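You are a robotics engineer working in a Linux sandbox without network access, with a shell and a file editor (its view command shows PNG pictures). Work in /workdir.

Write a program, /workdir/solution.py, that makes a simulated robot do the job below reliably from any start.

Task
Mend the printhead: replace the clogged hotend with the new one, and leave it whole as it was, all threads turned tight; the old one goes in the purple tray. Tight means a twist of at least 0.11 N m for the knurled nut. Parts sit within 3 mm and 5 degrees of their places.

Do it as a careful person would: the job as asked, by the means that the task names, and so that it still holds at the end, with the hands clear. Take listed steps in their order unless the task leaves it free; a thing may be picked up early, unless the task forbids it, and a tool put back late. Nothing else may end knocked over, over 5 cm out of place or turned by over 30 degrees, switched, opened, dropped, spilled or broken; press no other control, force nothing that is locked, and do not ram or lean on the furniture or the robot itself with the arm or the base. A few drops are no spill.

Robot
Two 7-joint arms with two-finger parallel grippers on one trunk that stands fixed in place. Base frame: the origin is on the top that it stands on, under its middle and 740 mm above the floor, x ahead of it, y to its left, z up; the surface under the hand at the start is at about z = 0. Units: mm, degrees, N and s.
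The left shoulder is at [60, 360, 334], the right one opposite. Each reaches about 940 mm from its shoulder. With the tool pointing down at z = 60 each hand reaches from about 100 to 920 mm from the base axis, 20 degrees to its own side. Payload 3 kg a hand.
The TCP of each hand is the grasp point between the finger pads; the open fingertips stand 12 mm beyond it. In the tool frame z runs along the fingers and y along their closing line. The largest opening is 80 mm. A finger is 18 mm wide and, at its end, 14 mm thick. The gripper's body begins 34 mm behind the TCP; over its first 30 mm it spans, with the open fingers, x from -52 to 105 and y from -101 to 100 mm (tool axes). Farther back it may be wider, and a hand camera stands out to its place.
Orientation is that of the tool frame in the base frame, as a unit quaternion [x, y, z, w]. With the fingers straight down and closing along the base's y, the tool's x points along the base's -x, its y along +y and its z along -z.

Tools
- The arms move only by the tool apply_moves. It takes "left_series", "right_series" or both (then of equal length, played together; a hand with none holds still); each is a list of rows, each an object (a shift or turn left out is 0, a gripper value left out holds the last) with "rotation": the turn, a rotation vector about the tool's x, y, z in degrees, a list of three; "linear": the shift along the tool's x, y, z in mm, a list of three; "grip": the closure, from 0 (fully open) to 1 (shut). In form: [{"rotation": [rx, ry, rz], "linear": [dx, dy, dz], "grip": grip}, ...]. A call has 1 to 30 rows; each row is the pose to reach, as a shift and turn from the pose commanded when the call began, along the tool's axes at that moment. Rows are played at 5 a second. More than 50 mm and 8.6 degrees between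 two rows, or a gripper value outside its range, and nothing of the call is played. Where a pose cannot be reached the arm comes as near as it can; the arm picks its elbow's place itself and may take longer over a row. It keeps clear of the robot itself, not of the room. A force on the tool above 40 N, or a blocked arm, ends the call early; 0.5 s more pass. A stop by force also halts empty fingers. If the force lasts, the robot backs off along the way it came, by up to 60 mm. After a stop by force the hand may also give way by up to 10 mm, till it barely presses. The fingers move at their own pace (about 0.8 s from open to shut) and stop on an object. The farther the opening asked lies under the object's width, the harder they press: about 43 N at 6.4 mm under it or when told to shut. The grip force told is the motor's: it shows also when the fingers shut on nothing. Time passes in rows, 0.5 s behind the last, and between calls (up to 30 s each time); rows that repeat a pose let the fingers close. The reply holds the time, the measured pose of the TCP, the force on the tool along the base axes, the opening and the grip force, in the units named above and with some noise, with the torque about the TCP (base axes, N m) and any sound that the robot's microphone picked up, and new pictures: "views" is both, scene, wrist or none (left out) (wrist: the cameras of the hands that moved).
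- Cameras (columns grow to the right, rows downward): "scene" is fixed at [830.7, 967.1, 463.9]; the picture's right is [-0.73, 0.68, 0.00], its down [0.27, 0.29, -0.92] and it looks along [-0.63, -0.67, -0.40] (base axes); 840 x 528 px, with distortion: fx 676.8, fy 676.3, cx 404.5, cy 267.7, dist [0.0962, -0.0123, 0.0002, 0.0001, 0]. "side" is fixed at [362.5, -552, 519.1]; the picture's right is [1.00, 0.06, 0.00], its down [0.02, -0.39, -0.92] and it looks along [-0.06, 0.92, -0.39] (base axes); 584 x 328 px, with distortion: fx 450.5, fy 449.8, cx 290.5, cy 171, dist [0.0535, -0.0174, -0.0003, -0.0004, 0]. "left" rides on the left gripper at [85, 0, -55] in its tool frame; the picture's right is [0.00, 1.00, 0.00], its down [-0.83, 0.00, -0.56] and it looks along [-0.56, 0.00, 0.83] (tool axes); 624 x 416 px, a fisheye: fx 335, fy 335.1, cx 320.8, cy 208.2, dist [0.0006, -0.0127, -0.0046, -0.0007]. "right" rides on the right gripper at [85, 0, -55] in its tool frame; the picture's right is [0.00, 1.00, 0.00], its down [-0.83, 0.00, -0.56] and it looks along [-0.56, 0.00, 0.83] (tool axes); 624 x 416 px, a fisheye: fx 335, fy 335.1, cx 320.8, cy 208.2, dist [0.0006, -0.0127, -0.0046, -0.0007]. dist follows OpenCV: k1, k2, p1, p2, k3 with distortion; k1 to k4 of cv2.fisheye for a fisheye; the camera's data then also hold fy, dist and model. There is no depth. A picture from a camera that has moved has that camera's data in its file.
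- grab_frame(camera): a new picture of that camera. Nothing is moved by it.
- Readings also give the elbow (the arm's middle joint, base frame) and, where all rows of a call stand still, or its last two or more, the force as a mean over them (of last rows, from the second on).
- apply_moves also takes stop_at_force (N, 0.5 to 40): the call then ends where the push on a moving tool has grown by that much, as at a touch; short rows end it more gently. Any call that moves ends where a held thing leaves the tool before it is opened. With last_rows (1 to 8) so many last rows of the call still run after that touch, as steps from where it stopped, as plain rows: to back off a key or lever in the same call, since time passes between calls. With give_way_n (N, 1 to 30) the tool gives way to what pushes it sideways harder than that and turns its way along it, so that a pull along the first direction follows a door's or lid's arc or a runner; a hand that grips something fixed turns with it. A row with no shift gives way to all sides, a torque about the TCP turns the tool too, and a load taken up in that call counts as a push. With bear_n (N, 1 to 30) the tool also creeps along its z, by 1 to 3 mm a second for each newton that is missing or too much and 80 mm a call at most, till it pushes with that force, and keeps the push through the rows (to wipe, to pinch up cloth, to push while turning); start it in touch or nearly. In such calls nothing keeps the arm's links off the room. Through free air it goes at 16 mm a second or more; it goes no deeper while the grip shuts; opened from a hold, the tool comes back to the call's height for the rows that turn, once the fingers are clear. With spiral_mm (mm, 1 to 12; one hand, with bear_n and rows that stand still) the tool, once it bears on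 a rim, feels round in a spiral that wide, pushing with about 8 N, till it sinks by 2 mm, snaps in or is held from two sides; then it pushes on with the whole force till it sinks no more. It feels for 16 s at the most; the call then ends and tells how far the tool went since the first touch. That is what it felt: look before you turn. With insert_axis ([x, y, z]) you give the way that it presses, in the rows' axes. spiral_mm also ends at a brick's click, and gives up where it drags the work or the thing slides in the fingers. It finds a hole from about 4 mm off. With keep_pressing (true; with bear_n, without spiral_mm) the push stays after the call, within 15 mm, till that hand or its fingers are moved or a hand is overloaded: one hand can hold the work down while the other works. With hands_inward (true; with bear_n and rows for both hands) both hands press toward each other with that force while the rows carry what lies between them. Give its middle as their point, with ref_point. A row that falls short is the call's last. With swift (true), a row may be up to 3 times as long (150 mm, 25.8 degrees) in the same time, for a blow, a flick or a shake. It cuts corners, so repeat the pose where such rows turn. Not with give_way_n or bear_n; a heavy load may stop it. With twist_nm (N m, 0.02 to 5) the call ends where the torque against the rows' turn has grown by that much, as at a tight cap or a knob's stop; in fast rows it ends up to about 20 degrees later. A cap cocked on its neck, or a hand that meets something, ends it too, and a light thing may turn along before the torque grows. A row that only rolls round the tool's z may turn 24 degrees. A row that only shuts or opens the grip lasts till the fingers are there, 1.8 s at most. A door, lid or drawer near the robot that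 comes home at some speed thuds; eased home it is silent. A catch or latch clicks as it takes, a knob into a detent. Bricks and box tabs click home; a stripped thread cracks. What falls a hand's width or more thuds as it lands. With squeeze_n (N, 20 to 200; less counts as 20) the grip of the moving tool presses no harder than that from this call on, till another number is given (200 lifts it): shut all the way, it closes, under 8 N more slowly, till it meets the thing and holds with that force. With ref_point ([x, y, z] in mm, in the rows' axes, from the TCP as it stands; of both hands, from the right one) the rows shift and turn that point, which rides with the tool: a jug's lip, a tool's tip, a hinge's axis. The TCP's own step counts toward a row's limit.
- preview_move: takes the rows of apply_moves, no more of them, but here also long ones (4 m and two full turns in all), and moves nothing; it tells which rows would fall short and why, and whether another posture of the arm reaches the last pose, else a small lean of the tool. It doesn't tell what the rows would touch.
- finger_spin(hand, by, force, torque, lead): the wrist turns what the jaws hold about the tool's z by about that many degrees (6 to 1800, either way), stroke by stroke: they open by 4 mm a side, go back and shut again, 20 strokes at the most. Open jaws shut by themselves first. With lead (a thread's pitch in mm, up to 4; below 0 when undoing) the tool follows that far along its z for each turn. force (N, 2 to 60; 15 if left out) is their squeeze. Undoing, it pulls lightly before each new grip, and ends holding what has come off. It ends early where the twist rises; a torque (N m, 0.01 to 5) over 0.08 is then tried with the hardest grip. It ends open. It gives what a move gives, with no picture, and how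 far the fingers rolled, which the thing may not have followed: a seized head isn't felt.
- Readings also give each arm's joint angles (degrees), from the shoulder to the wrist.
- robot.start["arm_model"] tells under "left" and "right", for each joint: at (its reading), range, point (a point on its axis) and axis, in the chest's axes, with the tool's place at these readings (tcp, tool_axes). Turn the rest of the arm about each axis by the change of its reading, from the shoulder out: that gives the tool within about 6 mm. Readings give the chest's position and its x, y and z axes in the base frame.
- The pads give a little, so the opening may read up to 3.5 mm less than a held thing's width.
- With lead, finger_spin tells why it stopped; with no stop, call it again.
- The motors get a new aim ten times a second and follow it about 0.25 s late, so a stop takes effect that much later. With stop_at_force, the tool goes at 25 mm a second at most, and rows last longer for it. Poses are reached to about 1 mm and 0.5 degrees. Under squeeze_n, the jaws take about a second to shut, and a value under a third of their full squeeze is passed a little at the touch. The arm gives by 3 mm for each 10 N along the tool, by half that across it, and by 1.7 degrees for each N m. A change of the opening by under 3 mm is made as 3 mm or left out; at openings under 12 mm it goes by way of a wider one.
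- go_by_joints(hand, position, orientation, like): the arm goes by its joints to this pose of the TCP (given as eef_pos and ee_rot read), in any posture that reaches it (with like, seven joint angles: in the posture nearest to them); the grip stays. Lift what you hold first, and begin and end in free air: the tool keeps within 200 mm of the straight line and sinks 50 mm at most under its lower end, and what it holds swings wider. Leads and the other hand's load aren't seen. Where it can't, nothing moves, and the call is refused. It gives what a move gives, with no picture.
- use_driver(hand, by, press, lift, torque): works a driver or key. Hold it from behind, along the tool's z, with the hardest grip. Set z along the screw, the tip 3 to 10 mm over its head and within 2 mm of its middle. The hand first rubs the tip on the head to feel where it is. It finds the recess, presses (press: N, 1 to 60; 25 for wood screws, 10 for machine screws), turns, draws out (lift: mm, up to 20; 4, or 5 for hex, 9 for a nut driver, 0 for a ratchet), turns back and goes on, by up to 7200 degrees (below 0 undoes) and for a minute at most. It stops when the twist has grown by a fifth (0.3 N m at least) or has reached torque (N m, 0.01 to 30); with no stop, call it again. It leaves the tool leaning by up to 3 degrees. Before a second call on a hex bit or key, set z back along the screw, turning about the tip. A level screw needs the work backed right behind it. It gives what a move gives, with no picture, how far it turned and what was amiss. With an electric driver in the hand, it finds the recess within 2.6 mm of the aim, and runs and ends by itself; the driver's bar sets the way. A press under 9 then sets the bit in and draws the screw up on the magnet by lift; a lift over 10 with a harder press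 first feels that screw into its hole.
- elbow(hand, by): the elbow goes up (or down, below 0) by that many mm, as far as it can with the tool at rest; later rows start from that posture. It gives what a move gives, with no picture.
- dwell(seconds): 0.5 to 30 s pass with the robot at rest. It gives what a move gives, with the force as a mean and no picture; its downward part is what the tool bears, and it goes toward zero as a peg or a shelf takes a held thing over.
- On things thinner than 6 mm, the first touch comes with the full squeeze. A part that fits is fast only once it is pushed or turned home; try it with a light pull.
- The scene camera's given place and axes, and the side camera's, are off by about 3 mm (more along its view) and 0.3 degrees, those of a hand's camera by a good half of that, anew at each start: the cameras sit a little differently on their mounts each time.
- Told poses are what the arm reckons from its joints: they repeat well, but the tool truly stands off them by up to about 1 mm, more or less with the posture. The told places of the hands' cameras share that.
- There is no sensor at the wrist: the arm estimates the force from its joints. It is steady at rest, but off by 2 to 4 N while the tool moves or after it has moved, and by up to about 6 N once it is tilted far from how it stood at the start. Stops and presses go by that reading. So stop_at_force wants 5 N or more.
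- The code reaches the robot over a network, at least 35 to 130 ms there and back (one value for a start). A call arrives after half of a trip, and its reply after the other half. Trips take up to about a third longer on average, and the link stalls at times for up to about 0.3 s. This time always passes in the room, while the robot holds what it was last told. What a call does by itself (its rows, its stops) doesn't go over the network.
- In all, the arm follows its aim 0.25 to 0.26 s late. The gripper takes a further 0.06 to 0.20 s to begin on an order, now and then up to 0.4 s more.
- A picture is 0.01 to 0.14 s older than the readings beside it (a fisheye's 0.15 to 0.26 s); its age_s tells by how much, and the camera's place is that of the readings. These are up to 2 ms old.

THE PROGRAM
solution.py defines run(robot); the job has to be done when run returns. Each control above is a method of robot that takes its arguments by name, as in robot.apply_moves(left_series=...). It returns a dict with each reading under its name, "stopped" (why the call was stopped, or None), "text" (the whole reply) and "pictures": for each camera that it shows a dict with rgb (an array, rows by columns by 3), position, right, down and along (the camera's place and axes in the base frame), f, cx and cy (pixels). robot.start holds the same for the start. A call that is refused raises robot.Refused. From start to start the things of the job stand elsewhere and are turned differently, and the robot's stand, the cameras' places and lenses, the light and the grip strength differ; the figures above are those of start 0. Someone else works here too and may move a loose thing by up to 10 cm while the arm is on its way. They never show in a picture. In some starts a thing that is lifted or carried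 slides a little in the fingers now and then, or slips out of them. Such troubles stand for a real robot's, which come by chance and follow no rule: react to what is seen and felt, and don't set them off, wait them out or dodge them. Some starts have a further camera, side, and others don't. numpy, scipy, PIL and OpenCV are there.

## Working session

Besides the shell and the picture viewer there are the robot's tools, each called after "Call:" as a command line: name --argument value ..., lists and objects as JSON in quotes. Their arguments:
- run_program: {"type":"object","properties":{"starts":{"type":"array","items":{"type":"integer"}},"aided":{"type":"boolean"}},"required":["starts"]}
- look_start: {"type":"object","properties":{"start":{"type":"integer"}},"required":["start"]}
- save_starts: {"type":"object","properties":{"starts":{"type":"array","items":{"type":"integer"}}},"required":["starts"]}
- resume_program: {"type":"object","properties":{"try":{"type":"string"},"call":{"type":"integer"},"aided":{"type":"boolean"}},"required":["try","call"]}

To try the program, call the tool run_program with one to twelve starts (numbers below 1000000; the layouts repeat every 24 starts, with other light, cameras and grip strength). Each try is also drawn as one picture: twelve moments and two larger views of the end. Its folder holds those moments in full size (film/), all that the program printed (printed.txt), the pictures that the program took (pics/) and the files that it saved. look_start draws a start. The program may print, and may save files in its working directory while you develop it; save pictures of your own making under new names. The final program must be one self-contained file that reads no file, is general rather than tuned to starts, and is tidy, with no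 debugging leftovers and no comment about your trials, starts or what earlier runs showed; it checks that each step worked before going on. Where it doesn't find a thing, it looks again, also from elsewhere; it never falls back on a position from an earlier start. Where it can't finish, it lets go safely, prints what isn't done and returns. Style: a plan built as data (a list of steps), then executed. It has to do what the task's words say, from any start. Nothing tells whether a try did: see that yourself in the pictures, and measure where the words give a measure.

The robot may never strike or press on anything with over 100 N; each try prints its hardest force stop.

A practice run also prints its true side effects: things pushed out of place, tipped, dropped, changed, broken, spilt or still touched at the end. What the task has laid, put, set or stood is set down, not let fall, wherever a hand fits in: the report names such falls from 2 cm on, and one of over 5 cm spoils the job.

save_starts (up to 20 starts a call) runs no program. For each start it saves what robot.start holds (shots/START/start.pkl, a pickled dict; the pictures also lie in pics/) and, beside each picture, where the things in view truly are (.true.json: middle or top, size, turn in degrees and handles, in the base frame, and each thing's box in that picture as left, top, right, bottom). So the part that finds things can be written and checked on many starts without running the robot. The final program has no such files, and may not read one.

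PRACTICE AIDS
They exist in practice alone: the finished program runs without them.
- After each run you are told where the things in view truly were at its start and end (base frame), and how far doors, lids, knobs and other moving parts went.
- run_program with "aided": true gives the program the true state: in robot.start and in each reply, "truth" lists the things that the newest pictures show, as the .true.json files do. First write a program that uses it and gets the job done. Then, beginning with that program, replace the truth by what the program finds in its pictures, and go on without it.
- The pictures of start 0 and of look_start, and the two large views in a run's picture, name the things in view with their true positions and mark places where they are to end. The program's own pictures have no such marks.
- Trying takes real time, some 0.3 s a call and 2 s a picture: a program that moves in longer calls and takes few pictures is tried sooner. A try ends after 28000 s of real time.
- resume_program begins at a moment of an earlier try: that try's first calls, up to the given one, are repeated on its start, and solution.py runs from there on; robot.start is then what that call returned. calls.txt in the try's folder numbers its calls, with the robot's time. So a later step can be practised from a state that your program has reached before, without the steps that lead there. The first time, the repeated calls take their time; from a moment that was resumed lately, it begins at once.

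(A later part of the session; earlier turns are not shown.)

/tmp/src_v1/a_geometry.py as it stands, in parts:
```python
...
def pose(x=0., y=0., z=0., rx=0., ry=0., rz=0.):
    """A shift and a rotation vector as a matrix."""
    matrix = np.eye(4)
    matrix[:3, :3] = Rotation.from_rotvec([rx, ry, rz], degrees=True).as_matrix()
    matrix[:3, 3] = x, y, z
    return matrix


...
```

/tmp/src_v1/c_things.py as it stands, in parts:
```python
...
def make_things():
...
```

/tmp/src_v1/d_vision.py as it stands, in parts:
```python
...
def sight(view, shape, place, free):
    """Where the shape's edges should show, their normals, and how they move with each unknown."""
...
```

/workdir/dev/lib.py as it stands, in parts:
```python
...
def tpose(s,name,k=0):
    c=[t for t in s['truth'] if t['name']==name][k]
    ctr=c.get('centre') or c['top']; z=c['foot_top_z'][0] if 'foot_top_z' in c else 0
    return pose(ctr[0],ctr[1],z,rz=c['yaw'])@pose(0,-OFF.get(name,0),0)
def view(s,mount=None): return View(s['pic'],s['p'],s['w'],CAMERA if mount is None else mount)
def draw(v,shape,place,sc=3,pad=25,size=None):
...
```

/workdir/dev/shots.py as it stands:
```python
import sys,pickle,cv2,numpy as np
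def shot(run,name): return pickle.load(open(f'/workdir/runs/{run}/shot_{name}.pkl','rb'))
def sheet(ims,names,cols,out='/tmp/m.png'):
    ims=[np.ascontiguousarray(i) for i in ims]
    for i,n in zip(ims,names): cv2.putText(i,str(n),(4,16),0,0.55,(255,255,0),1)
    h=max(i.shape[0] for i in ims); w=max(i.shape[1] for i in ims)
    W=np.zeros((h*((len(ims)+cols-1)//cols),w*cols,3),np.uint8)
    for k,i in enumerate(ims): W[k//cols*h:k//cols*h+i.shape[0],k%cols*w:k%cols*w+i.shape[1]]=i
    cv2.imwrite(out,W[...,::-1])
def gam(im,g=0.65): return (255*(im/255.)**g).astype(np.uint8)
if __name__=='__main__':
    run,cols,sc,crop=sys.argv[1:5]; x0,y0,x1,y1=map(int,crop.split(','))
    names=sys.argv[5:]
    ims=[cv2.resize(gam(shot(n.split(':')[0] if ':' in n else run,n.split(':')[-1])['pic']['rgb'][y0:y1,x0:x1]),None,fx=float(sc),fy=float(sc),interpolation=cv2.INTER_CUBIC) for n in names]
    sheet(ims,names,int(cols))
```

```bash
cd /workdir; grep -h -A3 "look<thread_on" runs/017_start1{45,48,49}/log.txt | grep -v "follow_head\|grip<look\|^--\|move<" | cut -c1-150; cd dev; cat > v2.py <<'E'
from lib import *
th=make_things(); ims=[]; names=[]
for run,n in (('145',48),('148',47),('148',50),('149',47),('149',50)):
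    s=shot('017_start'+run,n); v=view(s,s['mount']); T=pose(*s['p']); T[:3,:3]=s['R']
    nm=[k for k,(h,o,l) in s['state']['things'].items() if h in('left','right')]
    if not nm: continue
    P=T@s['state']['things'][nm[0]][1]
    im=draw(v,th[nm[0]].shape,P,size=400); ims.append(im); names.append(run)
    px=sight(v,th[nm[0]].shape,P,[0])[0]; x0,y0=np.maximum(px.min(0)-25,0).astype(int); x1,y1=(px.max(0)+25).astype(int)
    ims.append(cv2.resize(gam(v.picture['rgb'][y0:y1,x0:x1]),im.shape[1::-1],interpolation=cv2.INTER_CUBIC)); names.append(n)
sheet(ims,names,4)
E
python3 v2.py
```

```text
      pic 30 look<thread_on<put_on
        match <genexpr> new hotend q 0.58 [-0.08  0.06  0.52 -0.94 -0.   -0.19] true d[-0.7 -0.4] dz 0.6 dyaw -0.2 tilt 0
        match <genexpr> new hotend q 0.58 [-0.07 -0.03  0.46 -0.99 -0.   -0.2 ] true d[-0.6 -0.4] dz 0.6 dyaw -0.2 tilt 0
      pic 33 look<thread_on<put_on
        match <genexpr> clamp q 0.94 [ 0.17 -0.09 -0.17  1.59 -0.    0.18] true d[ 0.3 -0. ] dz -0.3 dyaw 0.1 tilt 0
        match <genexpr> clamp q 0.94 [ 0.17 -0.07 -0.17  1.66 -0.    0.18] true d[ 0.2 -0. ] dz -0.3 dyaw 0.1 tilt 0
      pic 36 look<thread_on<put_on
        match <genexpr> duct q 0.80 [ 0.23 -0.57 -0.3  -0.08  0.    0.09] true d[ 0.7 -0.6] dz 0.2 dyaw 0.1 tilt 0
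        match <genexpr> duct q 0.80 [ 0.23 -0.56 -0.29 -0.06  0.    0.08] true d[ 0.7 -0.6] dz 0.2 dyaw 0.1 tilt 0
      pic 39 look<thread_on<put_on
        match <genexpr> shroud q 0.87 [ 0.12 -0.11 -0.14 -0.13 -0.   -0.03] true d[-0.1 -0.2] dz 0.8 dyaw 0.2 tilt 0
        match <genexpr> shroud q 0.88 [ 0.12 -0.12 -0.15 -0.14 -0.   -0.03] true d[-0.1 -0.2] dz 0.8 dyaw 0.2 tilt 0
      pic 42 look<thread_on<put_on
        match <genexpr> fan q 0.78 [ 0.11 -0.04 -0.13 -0.08 -0.    0.12] true d[ 0.  -0.6] dz 0.2 dyaw 0.0 tilt 0
        match <genexpr> fan q 0.78 [ 0.11 -0.03 -0.13 -0.08 -0.    0.12] true d[-0.  -0.6] dz 0.2 dyaw -0.0 tilt 0
      pic 45 look<thread_on<put_on
        match <genexpr> grille q 0.95 [-0.18 -0.06 -0.07 -0.19 -0.    0.24] true d[ 0.  -0.6] dz -0.3 dyaw 0.1 tilt 0
        match <genexpr> grille q 0.95 [-0.17 -0.04 -0.06 -0.18 -0.    0.24] true d[ 0.  -0.6] dz -0.3 dyaw 0.1 tilt 0
      pic 48 look<thread_on<fasten
        match <genexpr> rear nut q 0.50 [ 0.03 -0.09 -0.03 -0.   -0.   -0.  ] true d[-0.3 -0.4] dz -0.1 dyaw 0.0 tilt 0
        match <genexpr> rear nut q 0.62 [ 0.16 -3.46 -2.26 -1.12 -0.   -0.  ] true d[-3.4 -1.8] dz -2.3 dyaw -0.0 tilt 0
      pic 29 look<thread_on<put_on
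        match <genexpr> new hotend q 0.63 [-0.33  1.02  1.04  0.58  0.   -0.06] true d[-0.6 -0.8] dz 1.1 dyaw -0.7 tilt 0
        match <genexpr> new hotend q 0.63 [-0.33  1.08  1.08  0.62 -0.   -0.04] true d[-0.7 -0.8] dz 1.1 dyaw -0.6 tilt 0
      pic 32 look<thread_on<put_on
        match <genexpr> clamp q 0.82 [ 0.04 -0.17 -0.79  0.64 -0.    0.41] true d[0.7 0.5] dz 0.2 dyaw 0.4 tilt 0
        match <genexpr> clamp q 0.83 [ 0.04 -0.13 -0.78  0.69 -0.    0.44] true d[0.6 0.5] dz 0.2 dyaw 0.4 tilt 0
      pic 35 look<thread_on<put_on
        match <genexpr> duct q 0.80 [-0.03 -0.02  0.41  0.52  0.    0.07] true d[0.2 0.3] dz -0.1 dyaw 0.3 tilt 0
        match <genexpr> duct q 0.78 [-0.03  0.01  0.45  0.62  0.    0.05] true d[0.2 0.3] dz -0.1 dyaw 0.3 tilt 0
      pic 38 look<thread_on<put_on
        match <genexpr> shroud q 0.75 [ 0.4   0.1   0.05 -0.31  0.    0.15] true d[ 0.1 -0.4] dz 0.4 dyaw 0.4 tilt 0
        match <genexpr> shroud q 0.75 [ 0.4   0.1   0.05 -0.31  0.    0.15] true d[ 0.1 -0.4] dz 0.4 dyaw 0.4 tilt 0
      pic 41 look<thread_on<put_on
        match <genexpr> fan q 0.78 [-0.02 -0.23 -0.45  0.06  0.   -0.29] true d[-0.4  0. ] dz 1.1 dyaw -0.1 tilt 0
        match <genexpr> fan q 0.78 [-0.02 -0.24 -0.46  0.05  0.   -0.3 ] true d[-0.4  0.1] dz 1.1 dyaw -0.1 tilt 0
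      pic 44 look<thread_on<put_on
        match <genexpr> grille q 0.92 [-0.1  -0.07  0.11 -0.31  0.    0.14] true d[0.3 0.1] dz 0.5 dyaw 0.3 tilt 0
        match <genexpr> grille q 0.92 [-0.11 -0.09  0.1  -0.33  0.    0.14] true d[0.3 0.1] dz 0.5 dyaw 0.3 tilt 0
      pic 47 look<thread_on<fasten
        match <genexpr> rear nut q 0.44 [-0.24 -0.08 -0.05  0.    0.   -0.  ] true d[-0.1  0.4] dz 0.2 dyaw -0.0 tilt 0
        match <genexpr> rear nut q 0.54 [-0.24  0.55  0.3   2.47 -0.   -0.  ] true d[-0.2 -0.2] dz 0.5 dyaw 0.0 tilt 0
      pic 50 look<thread_on<fasten
        match <genexpr> front nut q 0.70 [ 0.38  0.89  0.03 -0.    0.   -0.  ] true d[-0.5  0.3] dz 0.0 dyaw 0.0 tilt 0
        match <genexpr> front nut q 0.85 [ 0.36 -0.21 -0.51 -2.34  0.    0.  ] true d[-1.6  0.4] dz -0.5 dyaw 0.0 tilt 0
      pic 30 look<thread_on<put_on
        match <genexpr> new hotend q 0.39 [-0.55 -0.5   0.38  0.42  0.    0.22] true d[0.  0.7] dz 1.4 dyaw -0.0 tilt 1
        match <genexpr> new hotend q 0.41 [ 0.03 -1.15  2.87  3.76  0.02 -0.37] true d[-0.7  1.1] dz 3.9 dyaw -0.6 tilt 1
      pic 33 look<thread_on<put_on
        match <genexpr> clamp q 0.77 [-0.5   0.11  0.03 -0.85  0.    0.58] true d[ 0.5 -0.6] dz 0.1 dyaw 0.1 tilt 0
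        match <genexpr> clamp q 0.80 [-0.49  0.1   0.03 -0.89  0.    0.58] true d[ 0.5 -0.6] dz 0.1 dyaw 0.1 tilt 0
      pic 36 look<thread_on<put_on
        match <genexpr> duct q 0.73 [ 0.04 -0.11 -0.1   0.04  0.    0.03] true d[-0.5 -0.4] dz 0.2 dyaw 0.5 tilt 0
        match <genexpr> duct q 0.73 [ 0.05 -0.1  -0.1   0.05  0.    0.03] true d[-0.5 -0.4] dz 0.2 dyaw 0.5 tilt 0
      pic 39 look<thread_on<put_on
        match <genexpr> shroud q 0.74 [ 0.66  0.2   0.26  0.38  0.   -0.26] true d[-0.  -0.3] dz 0.2 dyaw 0.3 tilt 0
        match <genexpr> shroud q 0.72 [ 0.66  0.2   0.27  0.37 -0.01 -0.27] true d[-0.  -0.3] dz 0.2 dyaw 0.2 tilt 0
      pic 42 look<thread_on<put_on
        match <genexpr> fan q 0.70 [-0.52 -0.07  0.01  0.5   0.    0.26] true d[-0.3  0.1] dz 0.4 dyaw -0.0 tilt 0
        match <genexpr> fan q 0.70 [-0.52 -0.07  0.01  0.5   0.    0.26] true d[-0.3  0.1] dz 0.4 dyaw -0.0 tilt 0
      pic 45 look<thread_on<put_on
        match <genexpr> grille q 0.91 [-0.05 -0.24 -0.02  0.13 -0.    0.19] true d[ 0.5 -0. ] dz 0.2 dyaw -0.2 tilt 0
        match <genexpr> grille q 0.91 [-0.05 -0.23 -0.03  0.14 -0.    0.19] true d[ 0.5 -0. ] dz 0.2 dyaw -0.2 tilt 0
      pic 48 look<thread_on<fasten
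        match <genexpr> rear nut q 0.46 [-0.28 -0.19 -0.04 -0.    0.   -0.  ] true d[-0.2 -0.2] dz 0.2 dyaw -0.0 tilt 0
        match <genexpr> rear nut q 0.52 [-0.23 -1.4  -1.2   1.08 -0.   -0.  ] true d[ 0.8 -0.9] dz -1.0 dyaw 0.0 tilt 0
      pic 51 look<thread_on<fasten
        match <genexpr> front nut q 0.65 [ 0.03 -0.19  0.02  0.   -0.   -0.  ] true d[-0.2  0.1] dz -0.4 dyaw 0.0 tilt 0
        match <genexpr> front nut q 0.67 [ 0.04  0.16  0.17  0.87  0.   -0.  ] true d[0.1 0.3] dz -0.3 dyaw -0.0 tilt 0
```

View /tmp/m.png

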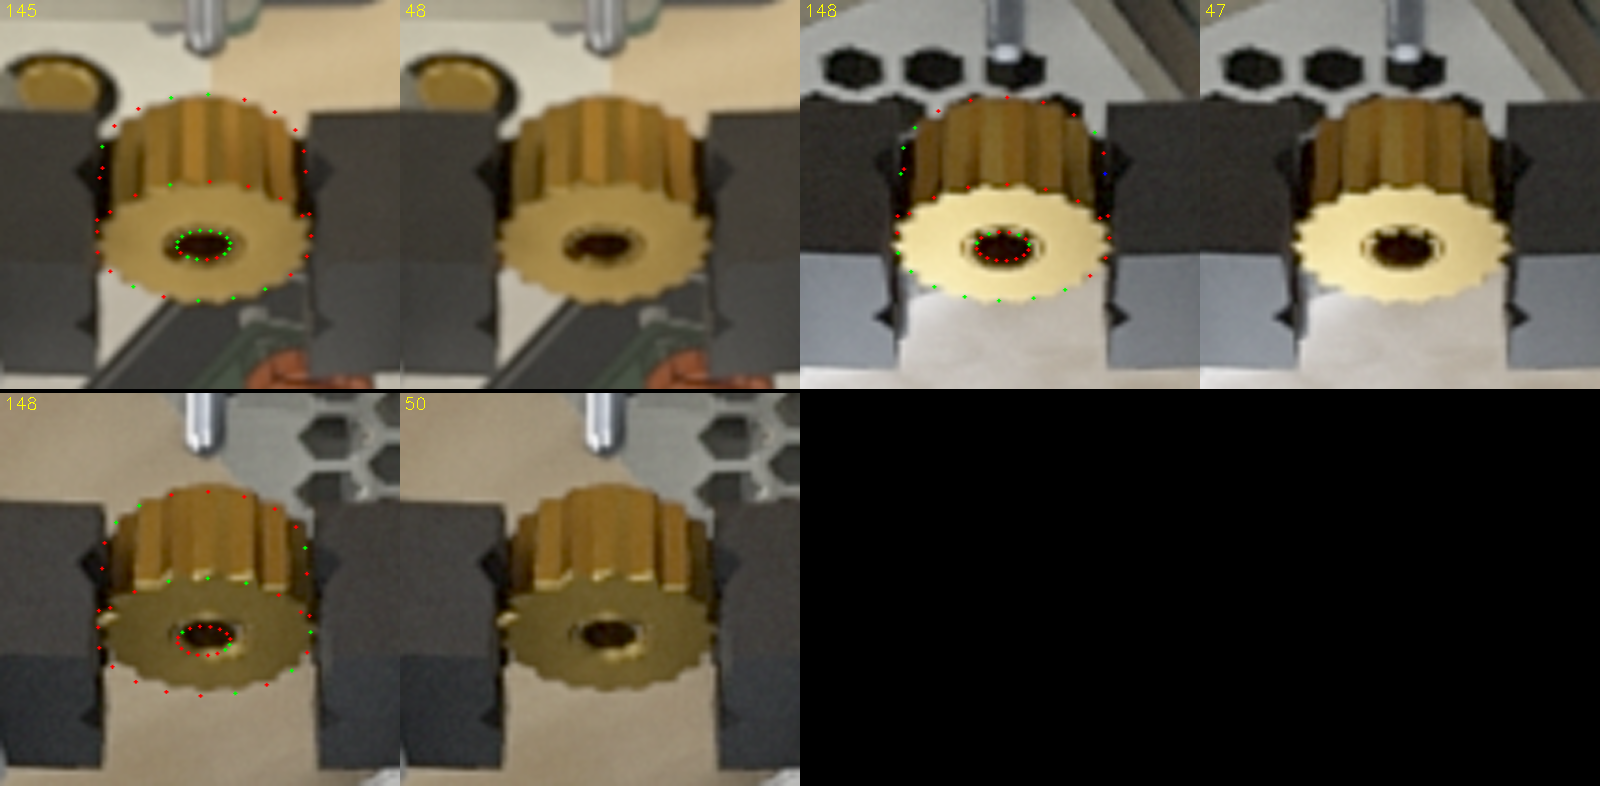

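```bash
cd /workdir; grep -h "match.*hotend" runs/017_start1{45,48,49}/log.txt | cut -c1-130; grep -h -B1 -A3 "pic.*\(discard\|visit<pick\|seated\)" runs/017_start149/log.txt | grep -B2 hotend | grep pic; cd dev; cat > v2.py <<'E'
from lib import *
th=make_things(); ims=[]; names=[]
for run,n in (('145',30),('148',29),('149',30),('149',29)):
    s=shot('017_start'+run,n); v=view(s,s['mount']); P=tpose(s,'new hotend'); nm=['new hotend']
    im=draw(v,th[nm[0]].shape,P,size=400); ims.append(im); names.append(run)
    px=sight(v,th[nm[0]].shape,P,[0])[0]; x0,y0=np.maximum(px.min(0)-25,0).astype(int); x1,y1=(px.max(0)+25).astype(int)
    ims.append(cv2.resize(gam(v.picture['rgb'][y0:y1,x0:x1]),im.shape[1::-1],interpolation=cv2.INTER_CUBIC)); names.append(n)
sheet(ims,names,4)
E
python3 v2.py
```

```text
        match discard old hotend q 0.56 [-0.   -0.63  0.4  -0.   -0.   -0.41] true d[-0.8 -0.6] dz -0.1 dyaw 0.4 tilt 0
        match trial new hotend q 0.34 [  2.     3.2    0.06   0.     0.   -11.41] true d[ 0.  -0.3] dz 0.1 dyaw 0.6 tilt 0
        match trial new hotend q 0.69 [-1.82  0.61  0.04  0.    0.   -1.46] true d[-0.  -0.3] dz 0.1 dyaw 0.5 tilt 0
        match trial new hotend q 0.70 [ 0.28 -0.43  0.01  0.    0.    0.09] true d[-0.5 -0.6] dz 0.1 dyaw 0.6 tilt 0
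        match <genexpr> new hotend q 0.58 [-0.08  0.06  0.52 -0.94 -0.   -0.19] true d[-0.7 -0.4] dz 0.6 dyaw -0.2 tilt 0
        match <genexpr> new hotend q 0.58 [-0.07 -0.03  0.46 -0.99 -0.   -0.2 ] true d[-0.6 -0.4] dz 0.6 dyaw -0.2 tilt 0
        match follow_part new hotend q 0.59 [-0.01 -0.56 -2.96 -0.55 -0.    0.66] true d[-0.1  0.1] dz 0.1 dyaw 0.7 tilt 0
        match discard old hotend q 0.65 [ 0.66  0.2   0.7   0.    0.   -0.27] true d[ 0.6 -0.6] dz 1.0 dyaw 0.6 tilt 0
        match trial new hotend q 0.68 [-2.21  1.12 -0.1   0.    0.   -2.86] true d[-0.3 -0.1] dz -0.0 dyaw 0.1 tilt 0
        match trial new hotend q 0.52 [ 1.49 -4.31 -0.08  0.    0.   -2.87] true d[-0.2 -0.1] dz -0.0 dyaw 0.1 tilt 0
        match <genexpr> new hotend q 0.63 [-0.33  1.02  1.04  0.58  0.   -0.06] true d[-0.6 -0.8] dz 1.1 dyaw -0.7 tilt 0
        match <genexpr> new hotend q 0.63 [-0.33  1.08  1.08  0.62 -0.   -0.04] true d[-0.7 -0.8] dz 1.1 dyaw -0.6 tilt 0
        match follow_part new hotend q 0.73 [ 0.25 -0.14 -2.02 -0.41 -0.    0.35] true d[-0.   0.2] dz 1.0 dyaw -0.5 tilt 0
        match discard old hotend q 0.67 [-0.03 -0.92  0.51  0.    0.   -0.29] true d[-0.3  0.2] dz 0.3 dyaw -0.0 tilt 0
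        match trial new hotend q 0.65 [-3.09 -1.01  0.54  0.    0.    8.02] true d[ 0.3 -0. ] dz 0.4 dyaw 0.0 tilt 0
        match trial new hotend q 0.78 [-0.35 -0.64  0.53  0.    0.   -1.97] true d[ 0.3 -0.1] dz 0.4 dyaw 0.0 tilt 0
        match trial new hotend q 0.72 [0.25 0.22 0.46 0.   0.   0.15] true d[ 0.1 -0.3] dz 0.3 dyaw 0.2 tilt 0
        match <genexpr> new hotend q 0.39 [-0.55 -0.5   0.38  0.42  0.    0.22] true d[0.  0.7] dz 1.4 dyaw -0.0 tilt 1
        match <genexpr> new hotend q 0.41 [ 0.03 -1.15  2.87  3.76  0.02 -0.37] true d[-0.7  1.1] dz 3.9 dyaw -0.6 tilt 1
        match follow_part new hotend q 0.73 [-0.13 -1.04 -1.67  0.21 -0.   -0.88] true d[-0.5  0.6] dz 1.2 dyaw -0.3 tilt 0
      pic 27 look<discard<_run_code
      pic 28 look<visit<pick
      pic 29 look<visit<pick
      pic 31 look<seated<put_on
```

View /tmp/m.png

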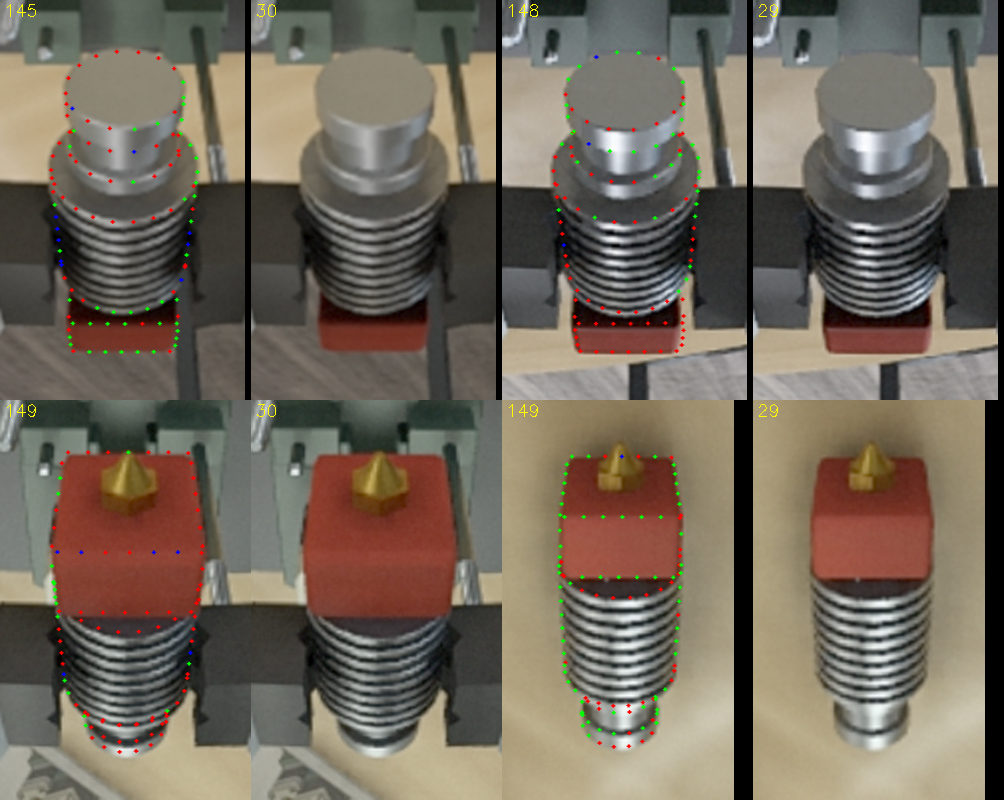

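```bash
cd /workdir; ls; ls src dev runs | head -150; wc -l src/*
```

```text
__pycache__
dev
pics
runs
shots
solution.py
src
start0
dev:
all.sh
b1.py
b2.py
b3.py
base.py
build.sh
c1.py
c2.py
c3.py
c4.py
c5.py
c6.py
cal.py
cam.py
e1.py
e10.py
e2.py
e3.py
e4.py
e5.py
e6.py
e7.py
e8.py
e9.py
fit0.py
g1.py
g2.py
harness.py
k1.py
k2.py
kin.py
l1.py
l2.py
l3.py
lay.py
lg.py
lib.py
m1.py
mk.sh
mock.py
mont.py
p1.py
p2.py
p3.py
p4.py
r1.py
r2.py
r3.py
r4.py
r5.py
rect.py
s1.py
s2.py
shots.py
t1.py
t2.py
t3.py
v1.py
v2.py
x1.py
xb.py

runs:
003_start0
004_start4
005_start0
005_start1
005_start12
005_start16
005_start18
005_start2
005_start20
005_start3
005_start5
005_start6
005_start7
005_start8
006_start28
006_start4
006_start52
006_start76
007_start28
007_start4
007_start52
007_start76
008_start1
008_start25
008_start49
008_start73
009_start100
009_start101
009_start102
009_start103
009_start104
009_start105
009_start106
009_start107
009_start96
009_start97
009_start98
009_start99
010_start108
010_start109
010_start110
010_start111
010_start112
010_start113
010_start114
010_start115
010_start116
010_start117
010_start118
010_start119
011_start4
012_start4
013_start4
014_start12
015_start120
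015_start122
015_start124
015_start127
015_start132
015_start137
015_start139
015_start140
016_start28
016_start4
016_start52
016_start76
017_start145
017_start148
017_start149
017_start164

src:
a_geometry.py
b_shapes.py
c_things.py
d_vision.py
e_kinematics.py
f_room.py
g_arm.py
h_planner.py
i_eyes.py
j_job.py
k_steps.py
   79 src/a_geometry.py
  106 src/b_shapes.py
  104 src/c_things.py
  236 src/d_vision.py
   96 src/e_kinematics.py
   81 src/f_room.py
  108 src/g_arm.py
  164 src/h_planner.py
  118 src/i_eyes.py
  202 src/j_job.py
  327 src/k_steps.py
 1621 total
```

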